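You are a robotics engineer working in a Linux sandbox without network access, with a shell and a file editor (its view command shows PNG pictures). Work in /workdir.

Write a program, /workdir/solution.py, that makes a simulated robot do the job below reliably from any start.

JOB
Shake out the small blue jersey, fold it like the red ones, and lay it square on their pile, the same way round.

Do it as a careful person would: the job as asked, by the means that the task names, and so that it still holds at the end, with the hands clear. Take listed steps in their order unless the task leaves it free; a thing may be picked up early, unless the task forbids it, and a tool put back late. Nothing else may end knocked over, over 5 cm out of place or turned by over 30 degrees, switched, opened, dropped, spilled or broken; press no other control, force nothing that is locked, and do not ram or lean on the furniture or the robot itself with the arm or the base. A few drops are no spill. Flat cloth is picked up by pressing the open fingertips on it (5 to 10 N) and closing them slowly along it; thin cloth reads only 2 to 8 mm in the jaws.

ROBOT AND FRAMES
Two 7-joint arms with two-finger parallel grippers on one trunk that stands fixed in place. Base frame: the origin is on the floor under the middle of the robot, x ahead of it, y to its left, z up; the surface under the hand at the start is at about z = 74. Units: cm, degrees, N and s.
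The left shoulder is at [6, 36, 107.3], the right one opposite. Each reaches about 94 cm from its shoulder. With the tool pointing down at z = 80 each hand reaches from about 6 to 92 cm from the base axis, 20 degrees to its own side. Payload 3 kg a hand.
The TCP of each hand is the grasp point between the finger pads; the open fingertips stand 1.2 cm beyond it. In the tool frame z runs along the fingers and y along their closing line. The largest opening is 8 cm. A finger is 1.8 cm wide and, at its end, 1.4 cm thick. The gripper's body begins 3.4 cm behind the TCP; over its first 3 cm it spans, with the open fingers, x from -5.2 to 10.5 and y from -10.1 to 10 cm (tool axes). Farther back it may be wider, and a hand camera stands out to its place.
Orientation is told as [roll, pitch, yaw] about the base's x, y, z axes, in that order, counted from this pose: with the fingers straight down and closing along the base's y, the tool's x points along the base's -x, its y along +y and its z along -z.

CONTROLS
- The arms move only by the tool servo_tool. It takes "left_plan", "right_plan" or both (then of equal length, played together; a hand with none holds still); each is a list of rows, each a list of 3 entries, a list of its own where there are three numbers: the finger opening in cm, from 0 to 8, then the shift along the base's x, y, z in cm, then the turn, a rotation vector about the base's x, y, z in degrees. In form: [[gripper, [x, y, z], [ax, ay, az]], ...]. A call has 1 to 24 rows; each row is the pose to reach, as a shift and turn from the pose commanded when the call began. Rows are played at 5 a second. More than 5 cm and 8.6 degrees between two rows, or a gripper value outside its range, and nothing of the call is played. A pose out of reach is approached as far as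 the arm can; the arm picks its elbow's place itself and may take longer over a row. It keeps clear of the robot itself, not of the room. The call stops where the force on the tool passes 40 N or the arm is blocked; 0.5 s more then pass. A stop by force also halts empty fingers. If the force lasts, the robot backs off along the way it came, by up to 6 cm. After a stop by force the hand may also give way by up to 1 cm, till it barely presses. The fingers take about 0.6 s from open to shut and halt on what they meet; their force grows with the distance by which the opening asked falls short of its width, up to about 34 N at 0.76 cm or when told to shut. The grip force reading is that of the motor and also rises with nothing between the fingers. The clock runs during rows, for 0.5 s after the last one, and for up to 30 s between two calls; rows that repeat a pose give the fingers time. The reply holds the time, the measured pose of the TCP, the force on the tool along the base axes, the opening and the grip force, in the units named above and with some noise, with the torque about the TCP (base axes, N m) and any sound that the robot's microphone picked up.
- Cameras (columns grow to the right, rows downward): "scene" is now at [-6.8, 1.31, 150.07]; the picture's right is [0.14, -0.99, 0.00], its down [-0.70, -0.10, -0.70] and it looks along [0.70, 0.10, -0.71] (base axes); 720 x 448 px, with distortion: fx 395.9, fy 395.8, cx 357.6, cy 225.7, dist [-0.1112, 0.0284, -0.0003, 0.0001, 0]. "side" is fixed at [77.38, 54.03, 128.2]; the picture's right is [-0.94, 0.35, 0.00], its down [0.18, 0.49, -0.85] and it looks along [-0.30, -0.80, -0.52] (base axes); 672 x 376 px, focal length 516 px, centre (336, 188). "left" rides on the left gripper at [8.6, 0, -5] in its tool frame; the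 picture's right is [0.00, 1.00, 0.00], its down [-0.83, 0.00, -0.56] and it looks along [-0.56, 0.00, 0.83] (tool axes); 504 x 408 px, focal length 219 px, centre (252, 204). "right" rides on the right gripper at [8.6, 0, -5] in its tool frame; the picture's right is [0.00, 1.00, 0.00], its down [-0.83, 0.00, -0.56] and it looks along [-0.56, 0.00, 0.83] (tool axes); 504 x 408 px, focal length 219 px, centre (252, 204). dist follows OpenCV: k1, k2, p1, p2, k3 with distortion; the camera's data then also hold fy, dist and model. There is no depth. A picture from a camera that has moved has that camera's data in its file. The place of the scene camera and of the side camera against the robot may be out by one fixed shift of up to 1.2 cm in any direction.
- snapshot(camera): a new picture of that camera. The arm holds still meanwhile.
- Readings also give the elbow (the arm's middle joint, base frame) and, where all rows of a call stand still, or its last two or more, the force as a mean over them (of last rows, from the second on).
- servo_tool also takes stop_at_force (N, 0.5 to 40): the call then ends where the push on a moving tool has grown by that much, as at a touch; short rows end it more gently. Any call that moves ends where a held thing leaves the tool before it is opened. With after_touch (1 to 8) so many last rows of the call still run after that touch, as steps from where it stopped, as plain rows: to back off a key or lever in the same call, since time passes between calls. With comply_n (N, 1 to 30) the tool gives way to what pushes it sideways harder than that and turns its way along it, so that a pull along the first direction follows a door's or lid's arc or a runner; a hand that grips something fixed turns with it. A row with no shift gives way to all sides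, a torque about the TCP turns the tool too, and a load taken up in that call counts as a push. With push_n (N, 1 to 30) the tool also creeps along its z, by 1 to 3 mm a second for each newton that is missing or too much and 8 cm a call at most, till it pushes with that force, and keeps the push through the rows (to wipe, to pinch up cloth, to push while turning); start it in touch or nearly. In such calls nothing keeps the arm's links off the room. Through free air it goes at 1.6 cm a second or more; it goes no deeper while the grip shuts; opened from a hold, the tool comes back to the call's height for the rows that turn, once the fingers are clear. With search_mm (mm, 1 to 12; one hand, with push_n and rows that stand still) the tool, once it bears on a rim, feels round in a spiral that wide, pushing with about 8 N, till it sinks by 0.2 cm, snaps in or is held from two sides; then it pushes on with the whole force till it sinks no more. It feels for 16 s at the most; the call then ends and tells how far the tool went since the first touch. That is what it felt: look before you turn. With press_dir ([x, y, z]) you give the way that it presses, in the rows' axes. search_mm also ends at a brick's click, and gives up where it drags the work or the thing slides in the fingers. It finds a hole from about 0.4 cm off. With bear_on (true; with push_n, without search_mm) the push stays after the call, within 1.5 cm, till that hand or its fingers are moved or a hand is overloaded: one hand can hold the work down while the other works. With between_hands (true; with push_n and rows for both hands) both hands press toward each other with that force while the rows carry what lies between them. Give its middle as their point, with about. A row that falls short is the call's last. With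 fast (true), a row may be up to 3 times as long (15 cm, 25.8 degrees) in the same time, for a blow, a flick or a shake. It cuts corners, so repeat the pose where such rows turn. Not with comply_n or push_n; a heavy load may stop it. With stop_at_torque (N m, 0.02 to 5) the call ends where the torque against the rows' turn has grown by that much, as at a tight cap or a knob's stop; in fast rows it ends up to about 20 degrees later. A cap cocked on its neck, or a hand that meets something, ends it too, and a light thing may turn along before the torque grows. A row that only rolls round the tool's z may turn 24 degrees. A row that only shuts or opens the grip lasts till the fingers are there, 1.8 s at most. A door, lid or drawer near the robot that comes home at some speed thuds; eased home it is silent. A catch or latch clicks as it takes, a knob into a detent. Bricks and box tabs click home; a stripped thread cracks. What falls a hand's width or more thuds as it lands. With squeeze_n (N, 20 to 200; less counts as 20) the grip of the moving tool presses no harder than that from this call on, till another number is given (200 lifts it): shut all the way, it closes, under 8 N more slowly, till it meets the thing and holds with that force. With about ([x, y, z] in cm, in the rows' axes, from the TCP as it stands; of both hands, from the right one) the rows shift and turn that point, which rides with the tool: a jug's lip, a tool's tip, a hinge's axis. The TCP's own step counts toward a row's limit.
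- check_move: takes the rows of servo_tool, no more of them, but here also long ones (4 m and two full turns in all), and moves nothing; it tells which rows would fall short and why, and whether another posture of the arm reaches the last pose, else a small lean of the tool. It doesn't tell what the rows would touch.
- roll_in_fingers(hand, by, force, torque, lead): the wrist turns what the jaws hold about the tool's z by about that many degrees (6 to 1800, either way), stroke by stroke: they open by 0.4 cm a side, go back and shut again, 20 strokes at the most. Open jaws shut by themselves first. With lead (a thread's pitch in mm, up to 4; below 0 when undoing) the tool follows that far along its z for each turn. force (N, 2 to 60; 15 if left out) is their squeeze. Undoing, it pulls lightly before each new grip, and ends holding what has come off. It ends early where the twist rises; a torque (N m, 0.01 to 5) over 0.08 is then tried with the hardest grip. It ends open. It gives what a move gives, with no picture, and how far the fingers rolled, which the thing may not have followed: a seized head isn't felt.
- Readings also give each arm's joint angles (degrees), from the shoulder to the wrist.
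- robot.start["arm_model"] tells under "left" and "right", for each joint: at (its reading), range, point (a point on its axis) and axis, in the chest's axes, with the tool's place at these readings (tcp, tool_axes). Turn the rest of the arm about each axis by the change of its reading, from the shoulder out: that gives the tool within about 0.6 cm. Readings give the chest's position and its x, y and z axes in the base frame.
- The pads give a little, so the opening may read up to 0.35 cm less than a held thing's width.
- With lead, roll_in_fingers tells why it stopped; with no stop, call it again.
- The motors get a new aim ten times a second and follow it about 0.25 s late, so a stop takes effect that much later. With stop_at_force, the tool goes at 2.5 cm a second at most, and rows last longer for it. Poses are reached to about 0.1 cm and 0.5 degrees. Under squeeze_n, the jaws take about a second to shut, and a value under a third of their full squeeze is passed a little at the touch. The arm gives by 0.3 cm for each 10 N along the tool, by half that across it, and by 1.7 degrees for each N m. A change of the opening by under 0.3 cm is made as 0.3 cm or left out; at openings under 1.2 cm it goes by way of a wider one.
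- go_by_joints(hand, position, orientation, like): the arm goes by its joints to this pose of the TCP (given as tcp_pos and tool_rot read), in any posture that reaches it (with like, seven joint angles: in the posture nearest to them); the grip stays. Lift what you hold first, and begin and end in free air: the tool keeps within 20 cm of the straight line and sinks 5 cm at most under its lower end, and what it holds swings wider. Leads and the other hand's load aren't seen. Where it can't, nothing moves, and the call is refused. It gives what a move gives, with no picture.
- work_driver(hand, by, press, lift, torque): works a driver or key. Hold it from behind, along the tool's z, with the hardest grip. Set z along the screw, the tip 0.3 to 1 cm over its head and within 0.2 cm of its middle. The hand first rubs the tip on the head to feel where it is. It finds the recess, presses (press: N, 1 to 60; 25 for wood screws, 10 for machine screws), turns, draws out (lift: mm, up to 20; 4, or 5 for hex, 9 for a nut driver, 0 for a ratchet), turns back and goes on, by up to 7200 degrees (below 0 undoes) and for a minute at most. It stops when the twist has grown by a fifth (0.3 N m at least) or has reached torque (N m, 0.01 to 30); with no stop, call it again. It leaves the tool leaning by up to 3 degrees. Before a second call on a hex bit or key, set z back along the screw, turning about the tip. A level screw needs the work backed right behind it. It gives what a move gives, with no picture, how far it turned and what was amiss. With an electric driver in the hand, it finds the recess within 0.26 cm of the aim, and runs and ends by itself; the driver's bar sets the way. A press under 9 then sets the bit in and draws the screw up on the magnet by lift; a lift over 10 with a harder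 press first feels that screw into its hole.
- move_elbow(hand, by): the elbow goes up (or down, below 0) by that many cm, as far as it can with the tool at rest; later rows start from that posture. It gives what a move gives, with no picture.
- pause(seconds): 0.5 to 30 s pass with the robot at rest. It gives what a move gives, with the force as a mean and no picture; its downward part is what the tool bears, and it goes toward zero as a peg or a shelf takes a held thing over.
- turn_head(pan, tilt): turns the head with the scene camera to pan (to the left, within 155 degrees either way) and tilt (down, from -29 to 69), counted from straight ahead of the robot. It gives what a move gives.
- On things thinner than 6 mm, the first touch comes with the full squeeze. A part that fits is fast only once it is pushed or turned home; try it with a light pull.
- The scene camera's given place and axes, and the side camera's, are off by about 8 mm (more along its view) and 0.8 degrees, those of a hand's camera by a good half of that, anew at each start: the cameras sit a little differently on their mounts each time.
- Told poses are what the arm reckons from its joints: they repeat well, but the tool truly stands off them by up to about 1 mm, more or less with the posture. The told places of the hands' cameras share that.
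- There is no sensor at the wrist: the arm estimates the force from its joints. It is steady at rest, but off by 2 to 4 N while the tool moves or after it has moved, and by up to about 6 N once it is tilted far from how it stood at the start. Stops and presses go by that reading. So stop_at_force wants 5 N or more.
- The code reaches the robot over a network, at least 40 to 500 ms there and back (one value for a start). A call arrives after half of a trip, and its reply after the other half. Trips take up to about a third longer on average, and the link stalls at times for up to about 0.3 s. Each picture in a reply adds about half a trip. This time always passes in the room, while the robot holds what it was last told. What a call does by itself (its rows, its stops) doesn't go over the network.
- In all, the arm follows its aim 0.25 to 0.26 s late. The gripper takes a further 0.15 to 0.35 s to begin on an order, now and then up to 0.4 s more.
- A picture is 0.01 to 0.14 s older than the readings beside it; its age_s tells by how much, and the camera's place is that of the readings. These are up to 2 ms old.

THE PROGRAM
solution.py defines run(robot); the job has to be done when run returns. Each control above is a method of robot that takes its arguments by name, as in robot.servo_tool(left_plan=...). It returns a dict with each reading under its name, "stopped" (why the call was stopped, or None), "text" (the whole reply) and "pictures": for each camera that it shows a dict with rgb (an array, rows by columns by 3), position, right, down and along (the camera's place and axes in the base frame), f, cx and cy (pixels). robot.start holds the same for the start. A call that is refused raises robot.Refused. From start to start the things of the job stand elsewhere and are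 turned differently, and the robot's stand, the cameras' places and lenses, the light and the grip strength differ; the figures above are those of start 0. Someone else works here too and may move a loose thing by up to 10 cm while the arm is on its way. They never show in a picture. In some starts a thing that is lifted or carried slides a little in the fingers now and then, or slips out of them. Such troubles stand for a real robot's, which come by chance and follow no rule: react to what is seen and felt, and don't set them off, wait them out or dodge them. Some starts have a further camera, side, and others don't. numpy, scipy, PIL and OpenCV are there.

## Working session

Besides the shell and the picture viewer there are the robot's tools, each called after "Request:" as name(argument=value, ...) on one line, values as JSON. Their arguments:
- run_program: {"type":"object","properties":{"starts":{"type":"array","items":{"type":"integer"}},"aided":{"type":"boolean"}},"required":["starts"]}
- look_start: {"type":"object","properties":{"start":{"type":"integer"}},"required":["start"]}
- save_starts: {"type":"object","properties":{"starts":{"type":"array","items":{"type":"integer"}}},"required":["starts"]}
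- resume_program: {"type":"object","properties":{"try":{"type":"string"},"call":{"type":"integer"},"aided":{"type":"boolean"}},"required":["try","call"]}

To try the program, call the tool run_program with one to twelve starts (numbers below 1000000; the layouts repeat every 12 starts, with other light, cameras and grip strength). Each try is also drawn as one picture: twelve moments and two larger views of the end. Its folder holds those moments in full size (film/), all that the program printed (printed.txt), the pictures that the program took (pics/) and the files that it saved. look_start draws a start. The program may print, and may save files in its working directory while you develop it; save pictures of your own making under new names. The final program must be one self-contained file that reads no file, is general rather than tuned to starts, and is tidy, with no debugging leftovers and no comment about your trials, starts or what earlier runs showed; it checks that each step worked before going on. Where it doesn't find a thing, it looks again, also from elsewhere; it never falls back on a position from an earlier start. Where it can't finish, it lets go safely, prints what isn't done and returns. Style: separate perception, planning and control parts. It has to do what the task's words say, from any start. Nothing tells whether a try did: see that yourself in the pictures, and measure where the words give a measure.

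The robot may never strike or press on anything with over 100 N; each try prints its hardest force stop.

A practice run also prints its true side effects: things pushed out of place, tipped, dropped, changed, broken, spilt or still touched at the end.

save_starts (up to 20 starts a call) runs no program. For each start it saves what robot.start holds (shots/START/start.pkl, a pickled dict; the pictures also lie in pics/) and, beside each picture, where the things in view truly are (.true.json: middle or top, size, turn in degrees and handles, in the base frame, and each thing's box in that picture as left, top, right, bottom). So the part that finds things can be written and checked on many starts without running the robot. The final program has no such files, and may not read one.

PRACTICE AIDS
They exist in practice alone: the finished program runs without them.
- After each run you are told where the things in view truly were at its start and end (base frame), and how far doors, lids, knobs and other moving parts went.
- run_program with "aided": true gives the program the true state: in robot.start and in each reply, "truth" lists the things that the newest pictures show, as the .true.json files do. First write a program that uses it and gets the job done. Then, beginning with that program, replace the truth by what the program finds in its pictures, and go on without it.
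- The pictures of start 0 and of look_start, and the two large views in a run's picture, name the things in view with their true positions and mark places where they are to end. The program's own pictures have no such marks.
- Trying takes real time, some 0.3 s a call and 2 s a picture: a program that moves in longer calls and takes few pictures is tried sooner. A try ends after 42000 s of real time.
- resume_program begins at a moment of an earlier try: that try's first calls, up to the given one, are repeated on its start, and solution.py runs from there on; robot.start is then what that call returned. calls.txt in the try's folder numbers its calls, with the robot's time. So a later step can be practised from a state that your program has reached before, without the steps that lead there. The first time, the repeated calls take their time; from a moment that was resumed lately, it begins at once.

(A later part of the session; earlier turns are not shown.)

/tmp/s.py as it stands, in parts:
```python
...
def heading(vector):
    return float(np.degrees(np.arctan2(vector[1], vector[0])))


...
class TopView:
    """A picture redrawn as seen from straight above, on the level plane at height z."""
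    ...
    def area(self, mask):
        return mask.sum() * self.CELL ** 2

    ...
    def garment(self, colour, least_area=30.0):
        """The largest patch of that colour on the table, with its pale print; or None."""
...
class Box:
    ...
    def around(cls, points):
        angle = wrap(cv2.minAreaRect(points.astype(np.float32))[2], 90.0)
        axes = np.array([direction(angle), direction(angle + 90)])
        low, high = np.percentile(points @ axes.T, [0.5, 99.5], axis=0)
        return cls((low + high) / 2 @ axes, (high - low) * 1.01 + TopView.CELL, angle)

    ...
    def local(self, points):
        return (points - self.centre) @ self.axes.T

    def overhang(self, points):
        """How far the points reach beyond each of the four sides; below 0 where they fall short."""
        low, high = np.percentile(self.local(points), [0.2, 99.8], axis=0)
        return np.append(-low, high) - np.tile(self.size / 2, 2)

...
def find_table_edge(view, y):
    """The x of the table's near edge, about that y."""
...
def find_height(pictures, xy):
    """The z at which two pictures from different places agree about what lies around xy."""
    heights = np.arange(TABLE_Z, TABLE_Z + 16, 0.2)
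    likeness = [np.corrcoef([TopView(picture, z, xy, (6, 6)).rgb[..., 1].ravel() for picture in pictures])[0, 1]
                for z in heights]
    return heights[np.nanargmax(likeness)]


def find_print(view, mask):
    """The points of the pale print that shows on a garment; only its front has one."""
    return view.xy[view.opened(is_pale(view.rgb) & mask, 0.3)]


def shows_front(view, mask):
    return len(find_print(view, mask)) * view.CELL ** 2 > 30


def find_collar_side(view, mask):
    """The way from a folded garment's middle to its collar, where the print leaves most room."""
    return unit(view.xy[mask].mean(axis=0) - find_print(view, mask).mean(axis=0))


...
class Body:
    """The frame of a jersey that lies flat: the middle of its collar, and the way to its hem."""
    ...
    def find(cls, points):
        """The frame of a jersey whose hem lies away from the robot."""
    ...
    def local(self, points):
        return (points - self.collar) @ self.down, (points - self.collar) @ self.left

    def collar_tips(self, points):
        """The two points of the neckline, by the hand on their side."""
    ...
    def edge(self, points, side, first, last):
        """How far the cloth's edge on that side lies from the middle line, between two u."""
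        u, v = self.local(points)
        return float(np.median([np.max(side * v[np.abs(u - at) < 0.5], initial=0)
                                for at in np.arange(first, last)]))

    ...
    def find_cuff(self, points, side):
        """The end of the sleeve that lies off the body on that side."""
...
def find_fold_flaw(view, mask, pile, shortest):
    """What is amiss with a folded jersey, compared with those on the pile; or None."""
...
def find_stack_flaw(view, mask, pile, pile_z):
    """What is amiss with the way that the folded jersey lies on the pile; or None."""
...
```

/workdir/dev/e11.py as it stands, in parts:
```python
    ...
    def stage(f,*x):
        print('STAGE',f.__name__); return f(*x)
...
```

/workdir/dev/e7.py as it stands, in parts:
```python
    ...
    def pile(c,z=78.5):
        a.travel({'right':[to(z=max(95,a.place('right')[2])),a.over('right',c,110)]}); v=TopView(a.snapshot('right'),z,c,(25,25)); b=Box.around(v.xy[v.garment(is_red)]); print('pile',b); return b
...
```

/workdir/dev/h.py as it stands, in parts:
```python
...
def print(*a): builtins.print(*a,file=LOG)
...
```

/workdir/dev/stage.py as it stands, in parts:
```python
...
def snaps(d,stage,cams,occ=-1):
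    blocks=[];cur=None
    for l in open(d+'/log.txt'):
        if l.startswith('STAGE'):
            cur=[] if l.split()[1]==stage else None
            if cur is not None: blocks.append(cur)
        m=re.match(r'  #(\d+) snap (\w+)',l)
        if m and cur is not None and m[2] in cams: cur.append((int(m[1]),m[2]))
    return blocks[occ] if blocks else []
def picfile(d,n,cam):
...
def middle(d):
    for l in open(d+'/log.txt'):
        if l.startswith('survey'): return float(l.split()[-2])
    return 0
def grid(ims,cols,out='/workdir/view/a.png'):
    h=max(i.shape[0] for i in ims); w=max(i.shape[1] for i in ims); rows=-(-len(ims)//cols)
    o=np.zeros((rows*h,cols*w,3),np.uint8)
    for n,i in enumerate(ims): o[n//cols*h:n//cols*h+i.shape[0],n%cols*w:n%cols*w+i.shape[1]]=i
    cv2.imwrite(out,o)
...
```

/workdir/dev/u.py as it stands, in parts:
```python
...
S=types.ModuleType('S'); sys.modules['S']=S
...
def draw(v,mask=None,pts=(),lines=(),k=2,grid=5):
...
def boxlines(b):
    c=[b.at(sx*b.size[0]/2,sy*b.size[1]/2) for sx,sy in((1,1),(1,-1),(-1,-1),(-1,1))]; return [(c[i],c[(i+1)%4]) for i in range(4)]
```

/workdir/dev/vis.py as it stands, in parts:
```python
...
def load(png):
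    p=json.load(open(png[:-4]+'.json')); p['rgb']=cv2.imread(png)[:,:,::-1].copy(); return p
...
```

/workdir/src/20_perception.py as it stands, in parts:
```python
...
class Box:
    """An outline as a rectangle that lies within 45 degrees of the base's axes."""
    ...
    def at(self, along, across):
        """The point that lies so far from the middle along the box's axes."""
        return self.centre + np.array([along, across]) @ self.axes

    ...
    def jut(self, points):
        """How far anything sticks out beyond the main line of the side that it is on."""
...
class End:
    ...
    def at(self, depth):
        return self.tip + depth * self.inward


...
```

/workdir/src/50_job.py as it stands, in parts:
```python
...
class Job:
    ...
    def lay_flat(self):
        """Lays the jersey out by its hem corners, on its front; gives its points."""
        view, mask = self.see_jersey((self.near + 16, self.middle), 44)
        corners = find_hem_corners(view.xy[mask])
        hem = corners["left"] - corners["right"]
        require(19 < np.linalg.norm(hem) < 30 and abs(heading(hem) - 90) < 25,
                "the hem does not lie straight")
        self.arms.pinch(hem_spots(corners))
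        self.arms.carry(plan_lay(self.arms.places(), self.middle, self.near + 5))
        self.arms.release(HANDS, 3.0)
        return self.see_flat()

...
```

```bash
cd /workdir; ls shots; python3 - <<'E'
import pickle
for k in range(24,36):
    s=pickle.load(open(f'shots/{k}/start.pkl','rb')); print(k,s['left_tcp_pos'],list(s['pictures']))
E
```

```text
0
1
10
11
12
13
14
15
16
17
18
19
2
20
21
22
23
24
25
26
27
28
29
3
30
31
32
33
34
35
4
5
6
7
8
9
24 [59.1, 17.52, 103.86] ['scene', 'right', 'left', 'side']
25 [62.01, 25.61, 100.05] ['scene', 'right', 'left', 'side']
26 [48.53, 17.09, 103.13] ['scene', 'right', 'left', 'side']
27 [49.74, 21.03, 101.97] ['scene', 'right', 'left', 'side']
28 [61.43, 18.75, 106.83] ['scene', 'right', 'left', 'side']
29 [51.17, 8.7, 103.94] ['scene', 'right', 'left', 'side']
30 [54.73, 26.71, 104.13] ['scene', 'right', 'left', 'side']
31 [63.76, 28.03, 100.62] ['scene', 'right', 'left', 'side']
32 [57.41, 9.47, 109.92] ['scene', 'right', 'left', 'side']
33 [61.44, 28.67, 103.59] ['scene', 'right', 'left', 'side']
34 [54.88, 22.56, 109.54] ['scene', 'right', 'left', 'side']
35 [67.79, 13.58, 100.17] ['scene', 'right', 'left', 'side']
```

```bash
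cd /workdir; cat > /tmp/t1.py <<'E'
exec(open('/workdir/dev/stage.py').read())
ims=[]
for k in range(12,24):
    d=f'/workdir/keep/014/{k}'; m=middle(d)
    st=[l.split()[1] for l in open(d+'/log.txt') if l.startswith('STAGE')]
    # see_flat (all occurrences)
    for occ in range(st.count('see_flat')):
        s=snaps(d,'see_flat',('left','right'),occ)
        p=load(picfile(d,*s[-1])); v=S.TopView(p,74.4,(63,m)); mask=v.garment(S.is_blue); pts=v.xy[mask]
        try:
            b=S.Body.find(pts); tips=b.collar_tips(pts)
            print(k,occ,'front',S.shows_front(v,mask),round(len(S.find_print(v,mask))*.04),'len',round(b.length,1),'collar',b.collar,'yaw',round(S.heading(b.down),1),'edges',[round(b.edge(pts,sd,19,29),1) for sd in(1,-1)],'tips',[np.array(b.local(t)) for t in tips.values()])
            c=[b.find_cuff(pts,sd) for sd in (1,-1)]
            v2=S.TopView(p,74.4,(60,m),(28,36))
            ims.append(draw(v2,None,[*tips.values(),*[e.at(2.5) for e in c]],[(b.at(0,0),b.at(b.length,0))],k=1.2))
        except S.Setback as e: print(k,occ,'front',S.shows_front(v,mask),'SETBACK',e)
grid(ims,4)
E
python3 /tmp/t1.py
```

```text
12 0 front False 0 len 34.9 collar [43.1  4.1] yaw -0.1 edges [13.6, 13.9] tips [array([0.2, 4.2]), array([-0.2, -3.7])]
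13 0 front False 0 len 35.1 collar [43.2  7.9] yaw 1.3 edges [13.9, 13.9] tips [array([-0.2,  4.2]), array([ 0.2, -4.2])]
14 0 front False 0 len 35.6 collar [42.9 -1.7] yaw 2.2 edges [14.1, 13.8] tips [array([-0. ,  4.2]), array([ 0. , -4.2])]
15 0 front False 0 len 34.9 collar [46.2  2.1] yaw 2.3 edges [13.6, 13.4] tips [array([0.1, 4.4]), array([-0.1, -4.4])]
16 0 front False 0 len 36.1 collar [45.9  2.4] yaw 1.1 edges [14.0, 13.9] tips [array([0.1, 4.3]), array([-0.1, -4.3])]
17 0 front False 0 len 35.4 collar [45.6 -0.9] yaw 0.2 edges [14.2, 14.0] tips [array([0.1, 4.3]), array([-0.1, -4.3])]
18 0 front True 86 len 34.6 collar [43.7  8.1] yaw 1.8 edges [13.7, 13.8] tips [array([-0.1,  4.5]), array([ 0.1, -3.2])]
19 0 front False 0 len 35.5 collar [46.4  2.8] yaw 1.6 edges [14.4, 14.3] tips [array([-0.4,  3.7]), array([ 0.4, -3.9])]
20 0 front False 0 len 35.7 collar [46.7  0.7] yaw -0.6 edges [14.3, 14.3] tips [array([-0. ,  3.8]), array([ 0. , -3.6])]
21 0 front False 0 len 36.4 collar [42.7  7.5] yaw 2.1 edges [14.5, 14.3] tips [array([-0.1,  4.2]), array([ 0.1, -4.2])]
22 0 front True 78 len 34.7 collar [46.9  5.9] yaw -2.1 edges [13.5, 13.5] tips [array([-0.3,  3.5]), array([ 0.3, -3.7])]
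23 0 front False 0 len 34.9 collar [46.9 -1.1] yaw 1.4 edges [13.6, 13.5] tips [array([-0.1,  4.2]), array([ 0.1, -4.2])]
```

View /workdir/view/a.png

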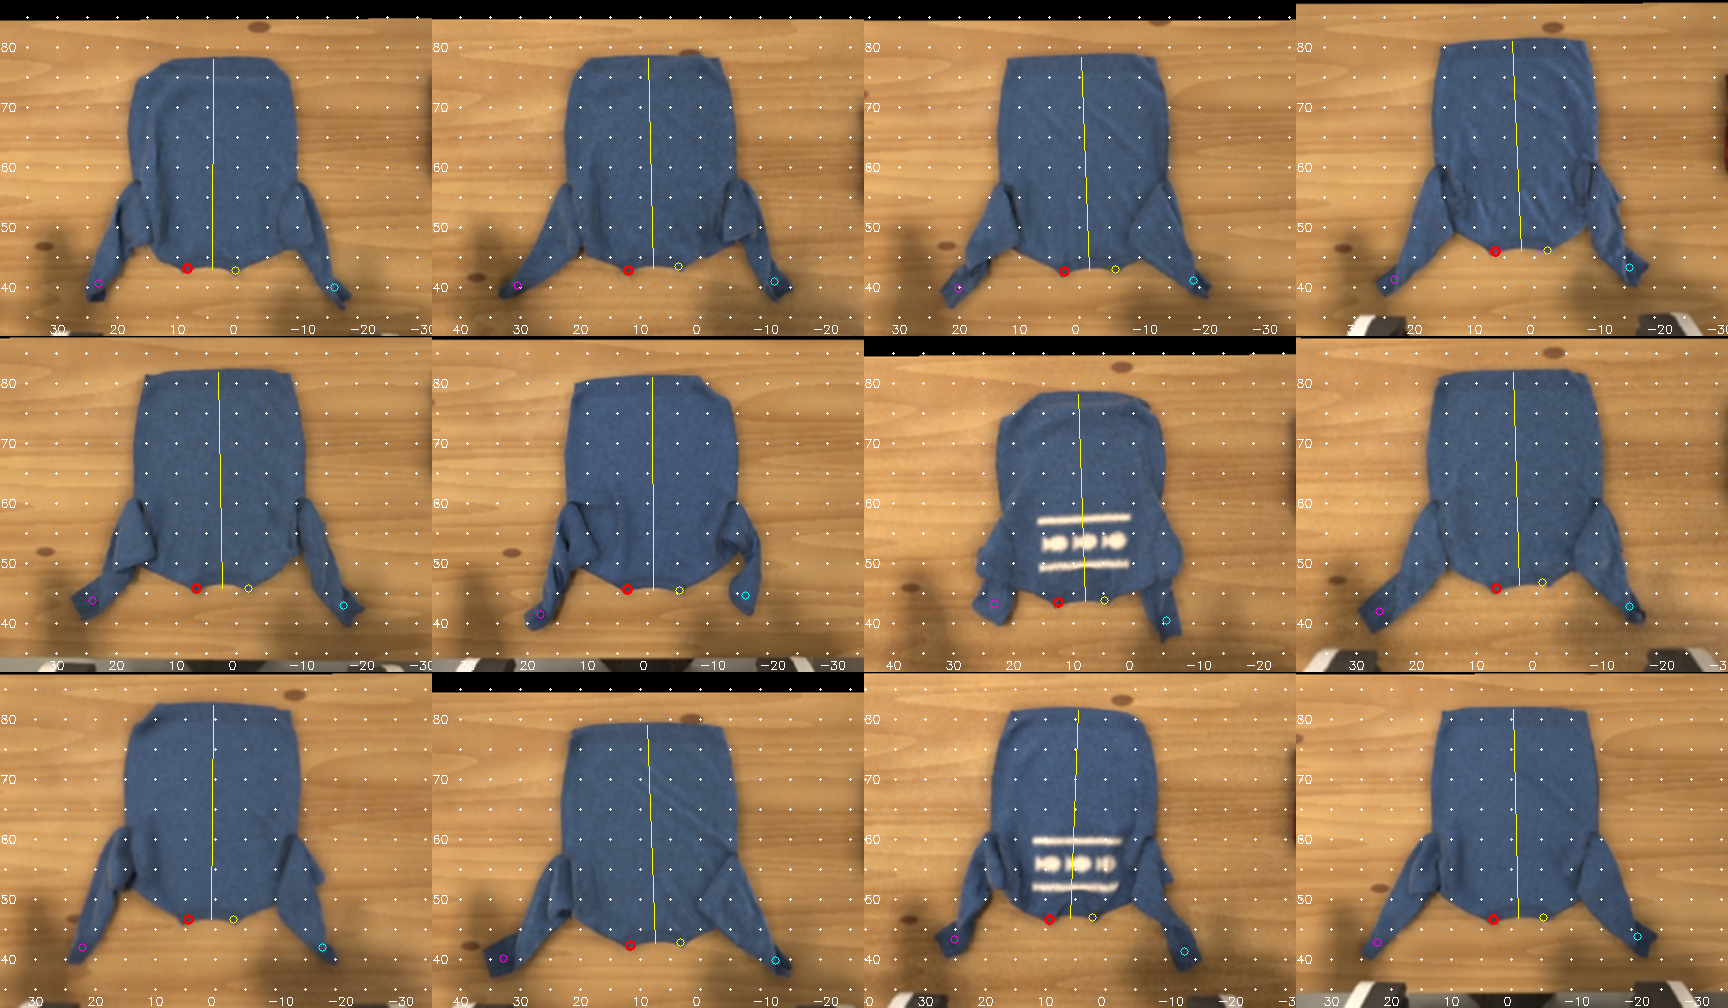

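```bash
cd /workdir; cat > /tmp/t2.py <<'E'
exec(open('/workdir/dev/stage.py').read())
ims=[]
for k in range(12,24):
    d=f'/workdir/keep/014/{k}'; m=middle(d)
    st=[l.split()[1] for l in open(d+'/log.txt') if l.startswith('STAGE')]
    print(k,st)
    s=snaps(d,'survey',('left','right'))
    print([ (n,c) for n,c in s], [l.strip() for l in open(d+'/log.txt') if l.startswith('survey')])
E
python3 /tmp/t2.py; sed -n '/def survey/,/def take_cuffs/p' keep/src014/50_job.py
```

```text
12 ['survey', 'take_cuffs', 'shake_out', 'lay_flat', 'see_flat', 'tuck_sides', 'fold_sleeves', 'trim_sides', 'fold_in_half', 'fetch_pile', 'lift_onto_pile', 'result', 'return_pile']
[(7, 'right'), (9, 'right'), (11, 'right'), (13, 'right')] ['survey Box(centre=array([ 67.4, -41. ]), size=array([17.6, 17.4]), yaw=0.0) 78.60000000000007 28.000000000000227 3.532852421077507 38.0']
13 ['survey', 'take_cuffs', 'shake_out', 'lay_flat', 'take_cuffs', 'shake_out', 'lay_flat', 'see_flat', 'tuck_sides', 'fold_sleeves', 'trim_sides', 'fold_in_half']
[(6, 'right'), (8, 'right'), (10, 'right'), (12, 'right')] ['survey Box(centre=array([ 62.3, -35.7]), size=array([17.9, 17.7]), yaw=0.8184505105018616) 78.40000000000006 23.400000000000162 8.785491853969006 38.0']
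14 ['survey', 'take_cuffs', 'shake_out', 'lay_flat', 'see_flat', 'fold_sleeves', 'tuck_sides', 'trim_sides', 'fold_in_half', 'fetch_pile', 'lift_onto_pile', 'result', 'return_pile']
[(6, 'right'), (8, 'right'), (10, 'right'), (12, 'right')] ['survey Box(centre=array([ 67.7, -50.8]), size=array([18. , 17.8]), yaw=0.79571133852005) 78.40000000000006 28.600000000000236 0.0 38.0']
15 ['survey', 'take_cuffs', 'shake_out', 'lay_flat', 'see_flat', 'tuck_sides', 'fold_sleeves', 'trim_sides', 'fold_in_half', 'fetch_pile', 'draw_onto_pile', 'result', 'return_pile']
[(6, 'right'), (8, 'right'), (10, 'right'), (12, 'right')] ['survey Box(centre=array([ 67.2, -40.8]), size=array([18. , 17.6]), yaw=0.8069327473640442) 77.80000000000005 28.20000000000023 3.6836823308413074 38.0']
16 ['survey', 'take_cuffs', 'shake_out', 'lay_flat', 'see_flat', 'fold_sleeves', 'tuck_sides', 'trim_sides', 'fold_in_half', 'fetch_pile', 'draw_onto_pile', 'result', 'return_pile']
[(7, 'right'), (9, 'right'), (11, 'right'), (13, 'right')] ['survey Box(centre=array([ 72.3, -41. ]), size=array([17.6, 17.6]), yaw=0.0) 78.80000000000007 33.400000000000304 3.49389169928196 38.400000000000304']
17 ['survey', 'take_cuffs', 'shake_out', 'lay_flat', 'see_flat', 'tuck_sides', 'tuck_sides', 'fold_sleeves', 'trim_sides', 'fold_in_half', 'fetch_pile', 'lift_onto_pile', 'result', 'return_pile']
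[(6, 'right'), (8, 'right'), (10, 'right'), (12, 'right')] ['survey Box(centre=array([ 72.4, -50.2]), size=array([18. , 17.7]), yaw=0.7440620064735413) 78.20000000000006 33.400000000000304 0.0 38.400000000000304']
18 ['survey', 'take_cuffs', 'shake_out', 'take_cuffs', 'shake_out', 'lay_flat', 'see_flat', 'fold_sleeves', 'tuck_sides', 'trim_sides', 'fold_in_half', 'fetch_pile', 'lift_onto_pile', 'result', 'return_pile']
[(6, 'right'), (8, 'right'), (10, 'right'), (12, 'right')] ['survey Box(centre=array([ 66.6, -35.5]), size=array([17.6, 17.5]), yaw=0.7161628603935242) 78.40000000000006 27.40000000000022 8.99162864382641 38.0']
19 ['survey', 'take_cuffs', 'shake_out', 'lay_flat', 'see_flat', 'tuck_sides', 'fold_sleeves', 'trim_sides', 'fold_in_half', 'fetch_pile', 'draw_onto_pile', 'result', 'return_pile']
[(7, 'right'), (9, 'right'), (11, 'right'), (13, 'right')] ['survey Box(centre=array([ 68.2, -40.5]), size=array([18. , 17.7]), yaw=0.725226879119873) 79.00000000000007 28.600000000000236 4.020070872358481 38.0']
20 ['survey', 'take_cuffs', 'shake_out', 'lay_flat', 'see_flat', 'tuck_sides', 'fold_sleeves', 'trim_sides', 'fold_in_half', 'fetch_pile', 'draw_onto_pile', 'result', 'return_pile']
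[(6, 'right'), (8, 'right'), (10, 'right'), (12, 'right')] ['survey Box(centre=array([ 67.4, -50.4]), size=array([17.8, 17.4]), yaw=0.0) 79.20000000000007 27.800000000000225 0.0 38.0']
21 ['survey', 'take_cuffs', 'shake_out', 'lay_flat', 'see_flat', 'tuck_sides', 'fold_sleeves', 'trim_sides', 'fold_in_half', 'fetch_pile', 'lift_onto_pile', 'result', 'return_pile']
[(7, 'right'), (9, 'right'), (11, 'right'), (13, 'right')] ['survey Box(centre=array([ 63.3, -35.7]), size=array([18. , 17.6]), yaw=0.0) 79.60000000000008 23.400000000000162 8.791972048377055 38.0']
22 ['survey', 'take_cuffs', 'shake_out', 'lay_flat', 'see_flat', 'tuck_sides', 'tuck_sides', 'fold_sleeves', 'trim_sides', 'fold_in_half', 'fetch_pile', 'draw_onto_pile', 'result', 'return_pile']
[(6, 'right'), (8, 'right'), (10, 'right'), (12, 'right')] ['survey Box(centre=array([ 67.1, -40.2]), size=array([17.7, 17.5]), yaw=0.744054913520813) 78.20000000000006 28.000000000000227 4.3352334735016385 38.0']
23 ['survey', 'take_cuffs', 'shake_out', 'lay_flat', 'see_flat', 'tuck_sides', 'fold_sleeves', 'trim_sides', 'fold_in_half', 'fetch_pile', 'draw_onto_pile', 'result', 'return_pile']
[(6, 'right'), (8, 'right'), (10, 'right'), (12, 'right')] ['survey Box(centre=array([ 72.4, -50.7]), size=array([17.8, 17.6]), yaw=0.0) 77.80000000000005 33.400000000000304 0.0 38.400000000000304']
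    def survey(self):
        self.arms.travel({hand: [park(hand, 2.0)] for hand in HANDS})
        self.arms.reading = self.robot.turn_head(pan=0, tilt=45)
        heap, pile = self.search(is_blue, "blue jersey"), self.search(is_red, "pile")
        view, mask = self.see(is_red, "pile", pile, 34, TABLE_Z + 4)
        pile = view.xy[mask].mean(axis=0)
        self.pile_top = find_height([view.picture, self.look(pile + (8, 11), 34).picture], pile)
        self.see_pile(pile)
        self.middle = max(0.0, self.pile.centre[1] + 44.5)
        self.edge = find_table_edge(self.look((52, heap[1]), 45, TABLE_Z), heap[1])
        self.near = max(38.0, self.edge + 5)
        print('survey', self.pile, self.pile_top, self.edge, self.middle, self.near)
        return heap

    # ---- shaking out

    def trail(self, hand):
        """Hangs the jersey from that hand with its lowest end trailing; gives that end and the length."""
        side, other = SIDE[hand], OTHER[hand]
        last = self.middle + (40 if hand == "left" else -28)
        for height in (54, 40, 27):
            self.arms.carry({hand: [to(z=max(self.arms.place(hand)[2], TABLE_Z + 22)),
                                    to((52, last - side * 40), TABLE_Z + height + 10, -90 * side, UPRIGHT),
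                                    to((52, last), TABLE_Z + height, lean=UPRIGHT)]})
            view = self.look((54, last - side * 28), 34, hand=other)
            mask = view.garment(is_blue, 15)
            if mask is not None:
                points = view.xy[mask]
                end = find_end(points, -side * points[:, 1])
                trailing = side * (last - end.tip[1])
                print('trail', height, trailing, end)
                if trailing > 12:
                    return end, height + trailing
            self.arms.travel({other: [park(other, self.middle + 8 * SIDE[other])]})
        raise Setback("no end of the jersey trails on the table")

    def take_cuffs(self, heap):
```

```bash
cd /workdir; cat > /tmp/t2.py <<'E'
exec(open('/workdir/dev/stage.py').read())
ims=[]
for k in range(12,24):
    d=f'/workdir/keep/014/{k}'; m=middle(d)
    st=[l.split()[1] for l in open(d+'/log.txt') if l.startswith('STAGE')]
    s=snaps(d,'survey',('left','right')); P_=[load(picfile(d,*x)) for x in s]
    v=S.TopView(P_[0],78,(67,-43)); c=v.xy[v.garment(S.is_red)].mean(0)
    top_=S.find_height(P_[:2],c); v=S.TopView(P_[2],top_-1.4,c); mask=v.garment(S.is_red); pile=S.Box.around(v.xy[mask])
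    print(k,'pile',pile.centre,pile.size,round(top_,1),'collar',S.find_collar_side(v,mask).round(2),'edge',round(S.find_table_edge(S.TopView(P_[3],74,(52,m)),m),1),'front',S.shows_front(v,mask))
    if 'fetch_pile' in st:
        s=snaps(d,'fold_in_half',('left','right'))
        s=[x for x in s]
        v=S.TopView(load(picfile(d,*s[-1])),75.6,(72,m)); mask=v.garment(S.is_blue); pk=S.Box.around(v.xy[mask])
        print('    packet',pk.size,round(pk.yaw,1),'fill',round(v.area(mask)/pk.size.prod(),2),'jut',round(pk.jut(v.xy[mask]),1),S.find_fold_flaw(v,mask,pile,-3.0))
        s=snaps(d,'result',('left','right'))
        import re
        v=S.TopView(load(picfile(d,*s[-1])),top_+2,(45,m)); mask=v.garment(S.is_blue); pk=S.Box.around(v.xy[mask])
        # pile before the draw
        s=snaps(d,'fetch_pile',('left','right'))
        for x in s[::-1]:
            w=S.TopView(load(picfile(d,*x)),top_-1.4,(45,m)); mk=w.garment(S.is_red)
            if mk is not None and np.all(w.seen[S.ndimage.binary_dilation(mk)]): break
        p2=S.Box.around(w.xy[mk])
        print('    stack',pk.size,round(pk.yaw,1),'fill',round(v.area(mask)/pk.size.prod(),2),'jut',round(pk.jut(v.xy[mask]),1),'over',p2.overhang(v.xy[mask]),S.find_stack_flaw(v,mask,p2,top_-1.4),'|',S.find_fold_flaw(v,mask,p2,-1.5))
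E
python3 /tmp/t2.py
```

```text
12 pile [ 67.4 -41. ] [17.6 17.4] 78.6 collar [ 1.  -0.2] edge 28.0 front True
    packet [16.6 20. ] 21.0 fill 0.89 jut 1.6 the jersey is not folded to the size of the red ones
    stack [14.6 17.6] 21.0 fill 0.89 jut 1.5 over [ -7.  -26.6   4.6  28. ] the jersey does not lie square on the pile | the jersey is not folded to the size of the red ones
13 pile [ 62.3 -35.7] [17.8 17.7] 78.4 collar [ 1.  -0.1] edge 23.4 front True
14 pile [ 67.7 -50.8] [18.  17.8] 78.4 collar [ 1.  -0.1] edge 28.6 front True
    packet [18.  22.4] 0.0 fill 0.89 jut 1.7 the jersey is not folded to the size of the red ones
    stack [18.4 21.1] 7.4 fill 0.9 jut 1.2 over [ 0.2  1.4 -0.   1.8] None | the jersey is not folded to the size of the red ones
15 pile [ 67.2 -40.8] [18.  17.6] 77.8 collar [ 1.  -0.1] edge 28.2 front True
    packet [16.8 19.6] 0.0 fill 0.9 jut 0.9 None
    stack [16.4 20. ] 0.0 fill 0.94 jut 0.6 over [-0.1  1.3 -4.4  1.3] the jersey does not lie square on the pile | the jersey is not folded to the size of the red ones
16 pile [ 72.3 -41. ] [17.6 17.6] 78.8 collar [ 1.  -0.1] edge 33.4 front True
    packet [17.6 20. ] 0.0 fill 0.92 jut 0.8 None
    stack [17.5 19.9] -2.5 fill 0.93 jut 0.8 over [-0.2  1.6 -2.6  1. ] the jersey does not lie square on the pile | the jersey is not folded to the size of the red ones
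17 pile [ 72.4 -50.2] [18.  17.7] 78.2 collar [ 1.  -0.1] edge 33.4 front True
    packet [16.2 22.2] 0.0 fill 0.9 jut 1.7 the jersey is not folded to the size of the red ones
    stack [16.6 22.2] 6.5 fill 0.88 jut 1.6 over [-0.9  2.6 -0.4  2.2] the jersey does not lie square on the pile | the jersey is not folded to the size of the red ones
18 pile [ 66.6 -35.6] [17.6 17.4] 78.4 collar [ 1.  -0.1] edge 27.4 front True
    packet [16.3 19.5] 3.7 fill 0.87 jut 1.7 a part of the jersey sticks out
    stack [16.1 20.4] 5.7 fill 0.86 jut 1.7 over [-1.6  1.6 -0.1  1.5] None | the jersey is not folded to the size of the red ones
19 pile [ 68.3 -40.5] [18.  17.7] 79.0 collar [ 1.  -0.1] edge 28.6 front True
    packet [16.  19.4] 0.0 fill 0.92 jut 1.0 None
    stack [16.4 20.1] -1.9 fill 0.93 jut 0.7 over [-1.3  1.3 -2.1  1.3] the red jerseys have slid apart | the jersey is not folded to the size of the red ones
20 pile [ 67.4 -50.3] [17.8 17.6] 79.2 collar [ 1.  -0.1] edge 27.8 front True
    packet [17.8 18. ] 2.2 fill 0.93 jut 0.9 None
    stack [17.8 18.2] 0.0 fill 0.93 jut 0.8 over [-0.4  0.8 -2.8  0. ] the jersey does not lie square on the pile | the jersey is not folded to the size of the red ones
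21 pile [ 63.3 -35.7] [18.  17.6] 79.6 collar [ 1.  -0.1] edge 23.4 front True
    packet [17.5 19.6] -1.0 fill 0.92 jut 1.5 a part of the jersey sticks out
    stack [16.5 20.8] 4.1 fill 0.84 jut 2.1 over [-1.3  3.6 -0.2 -0.4] the jersey does not lie square on the pile | the jersey is not folded to the size of the red ones
22 pile [ 67.1 -40.2] [17.7 17.5] 78.2 collar [ 1.  -0.1] edge 28.0 front True
    packet [15.8 19.7] -7.1 fill 0.94 jut 0.5 the jersey's front is not on top
    stack [16.9 20. ] -2.5 fill 0.94 jut 0.4 over [-0.3  0.8 -1.4  1.8] None | the jersey is not folded to the size of the red ones
23 pile [ 72.4 -50.8] [17.8 17.6] 77.8 collar [ 1.  -0.1] edge 33.4 front True
    packet [15.2 18.7] 4.1 fill 0.92 jut 1.3 None
    stack [17.6 19.3] 1.2 fill 0.95 jut 0.5 over [-0.8  1.  -1.3  0.8] None | the jersey is not folded to the size of the red ones
```

```bash
cd /workdir; cat > /tmp/t3.py <<'E'
exec(open('/workdir/dev/stage.py').read())
import pickle
for k in range(36):
    s=pickle.load(open(f'/workdir/shots/{k}/start.pkl','rb')); p=s['pictures']['scene']
    tr=json.load(open(glob.glob(f'/workdir/shots/{k}/pics/*scene.true.json')[0]))
    v=S.TopView(p,76,(68,0),(38,75)); out=[]
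    for col in (S.is_blue,S.is_red):
        m=v.garment(col,80); out.append(None if m is None else (v.xy[m].mean(0),round(v.area(m))))
    th=tr if isinstance(tr,list) else tr.get('things')
    print(k,out,[(t['name'][-12:],t.get('centre') or t.get('middle') or t.get('top')) for t in th if 'jers' in t['name'] or 'pile' in t['name']][:2])
E
python3 /tmp/t3.py
```

```text
0 [(array([72.1,  1.4]), 257), (array([ 70.1, -41.9]), 353)] [(' blue jersey', [69.5, 1.0, 76.2]), ('d red jersey', [67.5, -40.6, 77.8])]
1 [(array([61.5, 10.2]), 234), (array([ 59.6, -35.2]), 340)] [(' blue jersey', [63.2, 9.1, 76.2]), ('d red jersey', [62.5, -35.6, 77.8])]
2 [(array([63.4, -6.9]), 256), (array([ 65.7, -53. ]), 370)] [(' blue jersey', [64.5, -6.6, 76.2]), ('d red jersey', [67.5, -50.6, 77.8])]
3 [(array([67.5, -3.3]), 247), (array([ 66.5, -41.1]), 351)] [(' blue jersey', [68.1, -4.0, 76.2]), ('d red jersey', [67.5, -40.6, 77.8])]
4 [(array([75. , -4.4]), 260), (array([ 73.8, -42.6]), 303)] [(' blue jersey', [72.6, -5.1, 76.2]), ('d red jersey', [72.5, -40.6, 77.8])]
5 [(array([ 78.3, -12.8]), 257), (array([ 74.2, -51.6]), 358)] [(' blue jersey', [76.5, -13.6, 76.2])]
6 [(array([73.1,  2.5]), 248), (array([ 69. , -36.6]), 362)] [(' blue jersey', [71.1, 1.9, 76.2]), ('d red jersey', [67.5, -35.6, 77.8])]
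7 [(array([70.6,  6. ]), 242), (array([ 68.8, -39.7]), 345)] [(' blue jersey', [69.5, 3.6, 76.2]), ('d red jersey', [67.5, -40.6, 77.8])]
8 [(array([70.3, -7.8]), 240), (array([ 67.9, -50.5]), 330)] [(' blue jersey', [70.9, -9.1, 76.2]), ('d red jersey', [67.5, -50.6, 77.8])]
9 [(array([66.5,  4.6]), 231), (array([ 61.6, -33.9]), 338)] [(' blue jersey', [66.6, 2.5, 76.2]), ('d red jersey', [62.5, -35.6, 77.8])]
10 [(array([67.1,  2.4]), 236), (array([ 68.3, -44. ]), 367)] [(' blue jersey', [65.7, 4.0, 76.2]), ('d red jersey', [67.5, -40.6, 77.8])]
11 [(array([76.6, -6.1]), 248), (array([ 72.4, -53.5]), 349)] [(' blue jersey', [76.1, -5.9, 76.2])]
12 [(array([69.1,  2.6]), 250), (array([ 67.8, -40.8]), 360)] [(' blue jersey', [69.5, 1.0, 76.2]), ('d red jersey', [67.5, -40.6, 77.8])]
13 [(array([64.3, 10.3]), 241), (array([ 65.4, -35.7]), 358)] [(' blue jersey', [63.2, 9.1, 76.2]), ('d red jersey', [62.5, -35.6, 77.8])]
14 [(array([65.6, -4.8]), 245), (array([ 68.3, -49.6]), 350)] [(' blue jersey', [64.5, -6.6, 76.2])]
15 [(array([65.9, -1.2]), 235), (array([ 64.6, -38.2]), 326)] [(' blue jersey', [68.1, -4.0, 76.2]), ('d red jersey', [67.5, -40.6, 77.8])]
16 [(array([72.3, -3.9]), 234), (array([ 72.8, -40.4]), 336)] [(' blue jersey', [72.6, -5.1, 76.2]), ('d red jersey', [72.5, -40.6, 77.8])]
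17 [(array([ 78.2, -12.8]), 252), (array([ 74.8, -51.7]), 371)] [(' blue jersey', [76.5, -13.6, 76.2]), ('d red jersey', [72.5, -50.6, 77.8])]
18 [(array([71.8,  3.8]), 240), (array([ 67.6, -35. ]), 349)] [(' blue jersey', [71.1, 1.9, 76.2]), ('d red jersey', [67.5, -35.6, 77.8])]
19 [(array([69.2,  4.8]), 241), (array([ 67. , -40.1]), 341)] [(' blue jersey', [69.5, 3.6, 76.2]), ('d red jersey', [67.5, -40.6, 77.8])]
20 [(array([73.5, -7.8]), 246), (array([ 71. , -51.3]), 369)] [(' blue jersey', [70.9, -9.1, 76.2]), ('d red jersey', [67.5, -50.6, 77.8])]
21 [(array([66.1,  4.7]), 246), (array([ 61.9, -34.9]), 355)] [(' blue jersey', [66.6, 2.5, 76.2]), ('d red jersey', [62.5, -35.6, 77.8])]
22 [(array([67.1,  5.4]), 226), (array([ 69.4, -40.1]), 344)] [(' blue jersey', [65.7, 4.0, 76.2]), ('d red jersey', [67.5, -40.6, 77.8])]
23 [(array([78.8, -2.5]), 264), (array([ 75. , -49.5]), 372)] [(' blue jersey', [76.1, -5.9, 76.2]), ('d red jersey', [72.5, -50.6, 77.8])]
24 [(array([69.6,  1.5]), 242), (array([ 67.1, -41.2]), 344)] [(' blue jersey', [69.5, 1.0, 76.2]), ('d red jersey', [67.5, -40.6, 77.8])]
25 [(array([65.8, 11.2]), 253), (array([ 65.4, -36.2]), 384)] [(' blue jersey', [63.2, 9.1, 76.2]), ('d red jersey', [62.5, -35.6, 77.8])]
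26 [(array([64. , -3.3]), 247), (array([ 68. , -49.1]), 355)] [(' blue jersey', [64.5, -6.6, 76.2]), ('d red jersey', [67.5, -50.6, 77.8])]
27 [(array([72.3, -2.6]), 253), (array([ 72.1, -41.1]), 370)] [(' blue jersey', [68.1, -4.0, 76.2]), ('d red jersey', [67.5, -40.6, 77.8])]
28 [(array([70.4, -4. ]), 226), (array([ 71.1, -40. ]), 331)] [(' blue jersey', [72.6, -5.1, 76.2]), ('d red jersey', [72.5, -40.6, 77.8])]
29 [(array([ 77.3, -11.6]), 254), (array([ 73.7, -50.3]), 335)] [(' blue jersey', [76.5, -13.6, 76.2]), ('d red jersey', [72.5, -50.6, 77.8])]
30 [(array([71.6,  4.3]), 235), (array([ 68.1, -34.7]), 356)] [(' blue jersey', [71.1, 1.9, 76.2]), ('d red jersey', [67.5, -35.6, 77.8])]
31 [(array([71.5,  5.2]), 248), (array([ 69. , -40.5]), 358)] [(' blue jersey', [69.5, 3.6, 76.2]), ('d red jersey', [67.5, -40.6, 77.8])]
32 [(array([71.5, -7.6]), 257), (array([ 68. , -51.3]), 371)] [(' blue jersey', [70.9, -9.1, 76.2]), ('d red jersey', [67.5, -50.6, 77.8])]
33 [(array([69. ,  3.2]), 252), (array([ 64.5, -36.3]), 361)] [(' blue jersey', [66.6, 2.4, 76.2]), ('d red jersey', [62.5, -35.6, 77.8])]
34 [(array([67.2,  5.7]), 238), (array([ 68.9, -40.2]), 341)] [(' blue jersey', [65.7, 4.0, 76.2]), ('d red jersey', [67.5, -40.6, 77.8])]
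35 [(array([74.2, -3.4]), 235), (array([ 71. , -48.5]), 319)] [(' blue jersey', [76.1, -5.9, 76.2]), ('d red jersey', [72.5, -50.6, 77.8])]
```

```bash
cd /workdir; cat > /tmp/t4.py <<'E'
exec(open('/workdir/dev/stage.py').read())
ims=[]
for k in (15,16,19,20,22,23):
    d=f'/workdir/keep/014/{k}'; m=middle(d)
    top_=float([l for l in open(d+'/log.txt') if l.startswith('survey')][0].split()[-4])
    s=snaps(d,'fetch_pile',('left','right'))
    for x in s:
        p=load(picfile(d,*x)); w=S.TopView(p,top_-1.4,(55,m-15)); mk=w.garment(S.is_red); b=S.Box.around(w.xy[mk])
        print(k,x,np.array(p['position']),b.centre,b.size,round(b.yaw,1))
    w=S.TopView(p,top_-1.4,b.centre,(20,20)); ims.append(draw(w,None,[],boxlines(b),k=1.4))
    s=snaps(d,'result',('left','right')); p=load(picfile(d,*s[-1])); print('   result cam',np.array(p['position']))
    w=S.TopView(p,top_+2,b.centre,(20,20)); ims.append(draw(w,None,[],boxlines(b),k=1.4))
grid(ims,6)
E
python3 /tmp/t4.py; sed -n '/def fetch_pile/,/def draw_onto/p' keep/src014/50_job.py | head -80; sed -n '/def see_pile/,/def survey/p' keep/src014/50_job.py
```

```text
15 (114, 'right') [ 67.  -40.8 108. ] [ 67.2 -40.9] [17.9 17.6] 0.8
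15 (119, 'right') [ 66.9 -19.7 108.1] [ 65.7 -19.3] [18.  17.6] 5.8
15 (127, 'right') [ 44.7   3.1 108. ] [45.5  3.3] [17.9 17.5] -1.4
15 (129, 'right') [ 72.9   3.1 105.9] [45.8  3.2] [20.6 17.4] -1.6
   result cam [ 45.5   3.2 106. ]
16 (127, 'right') [ 72.3 -41.1 108. ] [ 72.3 -41.1] [17.8 17.6] 0.0
16 (132, 'right') [ 72.5 -20.2 108. ] [ 71.9 -19.8] [17.8 17.4] 4.5
16 (140, 'right') [ 45.5   2.6 108. ] [46.  3.] [17.8 17.4] -1.7
16 (142, 'right') [ 74.2   2.6 106.1] [46.7  3.1] [20.3 17.2] -1.5
   result cam [ 46.1   3.1 106. ]
19 (113, 'right') [ 68.3 -40.5 107.9] [ 68.2 -40.4] [17.9 17.7] 0.8
19 (118, 'right') [ 68.  -19.1 107.9] [ 67.3 -18.3] [18.  17.7] 5.7
19 (126, 'right') [ 52.6   3.7 108.1] [54.1  4.4] [18.  17.6] -1.5
19 (128, 'right') [ 73.7   3.8 105.9] [54.1  4.4] [19.7 17.5] -2.1
   result cam [ 54.2   4.4 105.9]
20 (116, 'right') [ 67.5 -50.4 108. ] [ 67.5 -50.4] [17.8 17.6] 0.0
20 (121, 'right') [ 67.7 -20.4 107.9] [ 66.5 -19.7] [17.8 17.5] 4.5
20 (129, 'right') [ 46.4   0.3 108. ] [46.  1.] [17.8 17.4] 0.8
20 (131, 'right') [ 75.2   1.3 105.9] [46.5  1.3] [20.6 17.4] 0.0
   result cam [ 45.9   1.  106.1]
22 (169, 'right') [ 67.1 -40.1 108. ] [ 67.1 -40.2] [17.8 17.4] 0.0
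22 (174, 'right') [ 67.2 -18.6 108. ] [ 66.1 -17.5] [17.8 17.6] 4.4
22 (182, 'right') [ 53.4   6.6 108. ] [54.5  7.2] [17.8 17.5] -8.1
22 (184, 'right') [ 74.    3.9 105.9] [54.7  7.4] [19.6 17.4] -8.7
   result cam [ 54.6   7.2 106. ]
23 (112, 'right') [ 72.3 -50.8 108. ] [ 72.4 -50.8] [18.  17.6] 0.0
23 (117, 'right') [ 72.  -21.9 108.1] [ 71.4 -21.5] [17.9 17.6] 5.3
23 (125, 'right') [ 52.5  -0.8 108. ] [52.1 -0.4] [18.  17.5] 3.2
23 (127, 'right') [ 73.1   0.4 106. ] [52.4 -0.4] [19.6 17.4] 1.8
   result cam [ 52.   -0.4 106. ]
    def fetch_pile(self, packet):
        """Brings the pile to where both hands reach it, just before the folded jersey."""
        self.home = self.see_pile(self.pile.centre)
        apart = (packet.size + self.pile.size) / 2
        if P['way'] == "purse":
            dock = np.array([min(self.home.centre[0], 60.5), packet.centre[1] - apart[1] - 9.5])
            shift = dock - self.home.centre
            self.push_pile(self.home.axes[1], shift)
            skew = None
        else:
            dock = packet.at(-apart[0] - P['gap'], 0)
            self.push_straight(1, packet.at(0, -apart[1] - 4))
            skew = self.see_pile(self.pile.centre).yaw - self.home.yaw
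            self.push_straight(0, dock)
            self.push_straight(1, dock, twist=packet.yaw - self.home.yaw - skew)
        self.see_pile(self.pile.centre)
        print('dock', dock, self.pile, skew)

    def set_down(self, comb=0.0, way=None):
        """Lowers both hands until they bear on the pile, and lets go."""
        self.arms.move({hand: [to(z=self.pile_top + FINGER)] for hand in HANDS}, step=0.35, stop_at_force=5)
        low = {hand: self.arms.place(hand) for hand in HANDS}
        if comb:
            self.arms.move({hand: [to(z=low[hand][2] + 0.9), to(grip=2.5), to(low[hand][:2] + comb * way, low[hand][2] + 1.3), to(z=low[hand][2] + 8)]
                            for hand in HANDS}, step=2.5)
        else:
            self.arms.move({hand: [to(z=low[hand][2] + 0.7), to(grip=4.0), to(z=low[hand][2] + 8)] for hand in HANDS})

    def draw_onto_pile(self, packet):
    def see_pile(self, xy):
        view, mask = self.see(is_red, "pile", xy, 34, self.pile_top - 1.4)
        self.pile = Box.around(view.xy[mask])
        return self.pile

    def survey(self):
```

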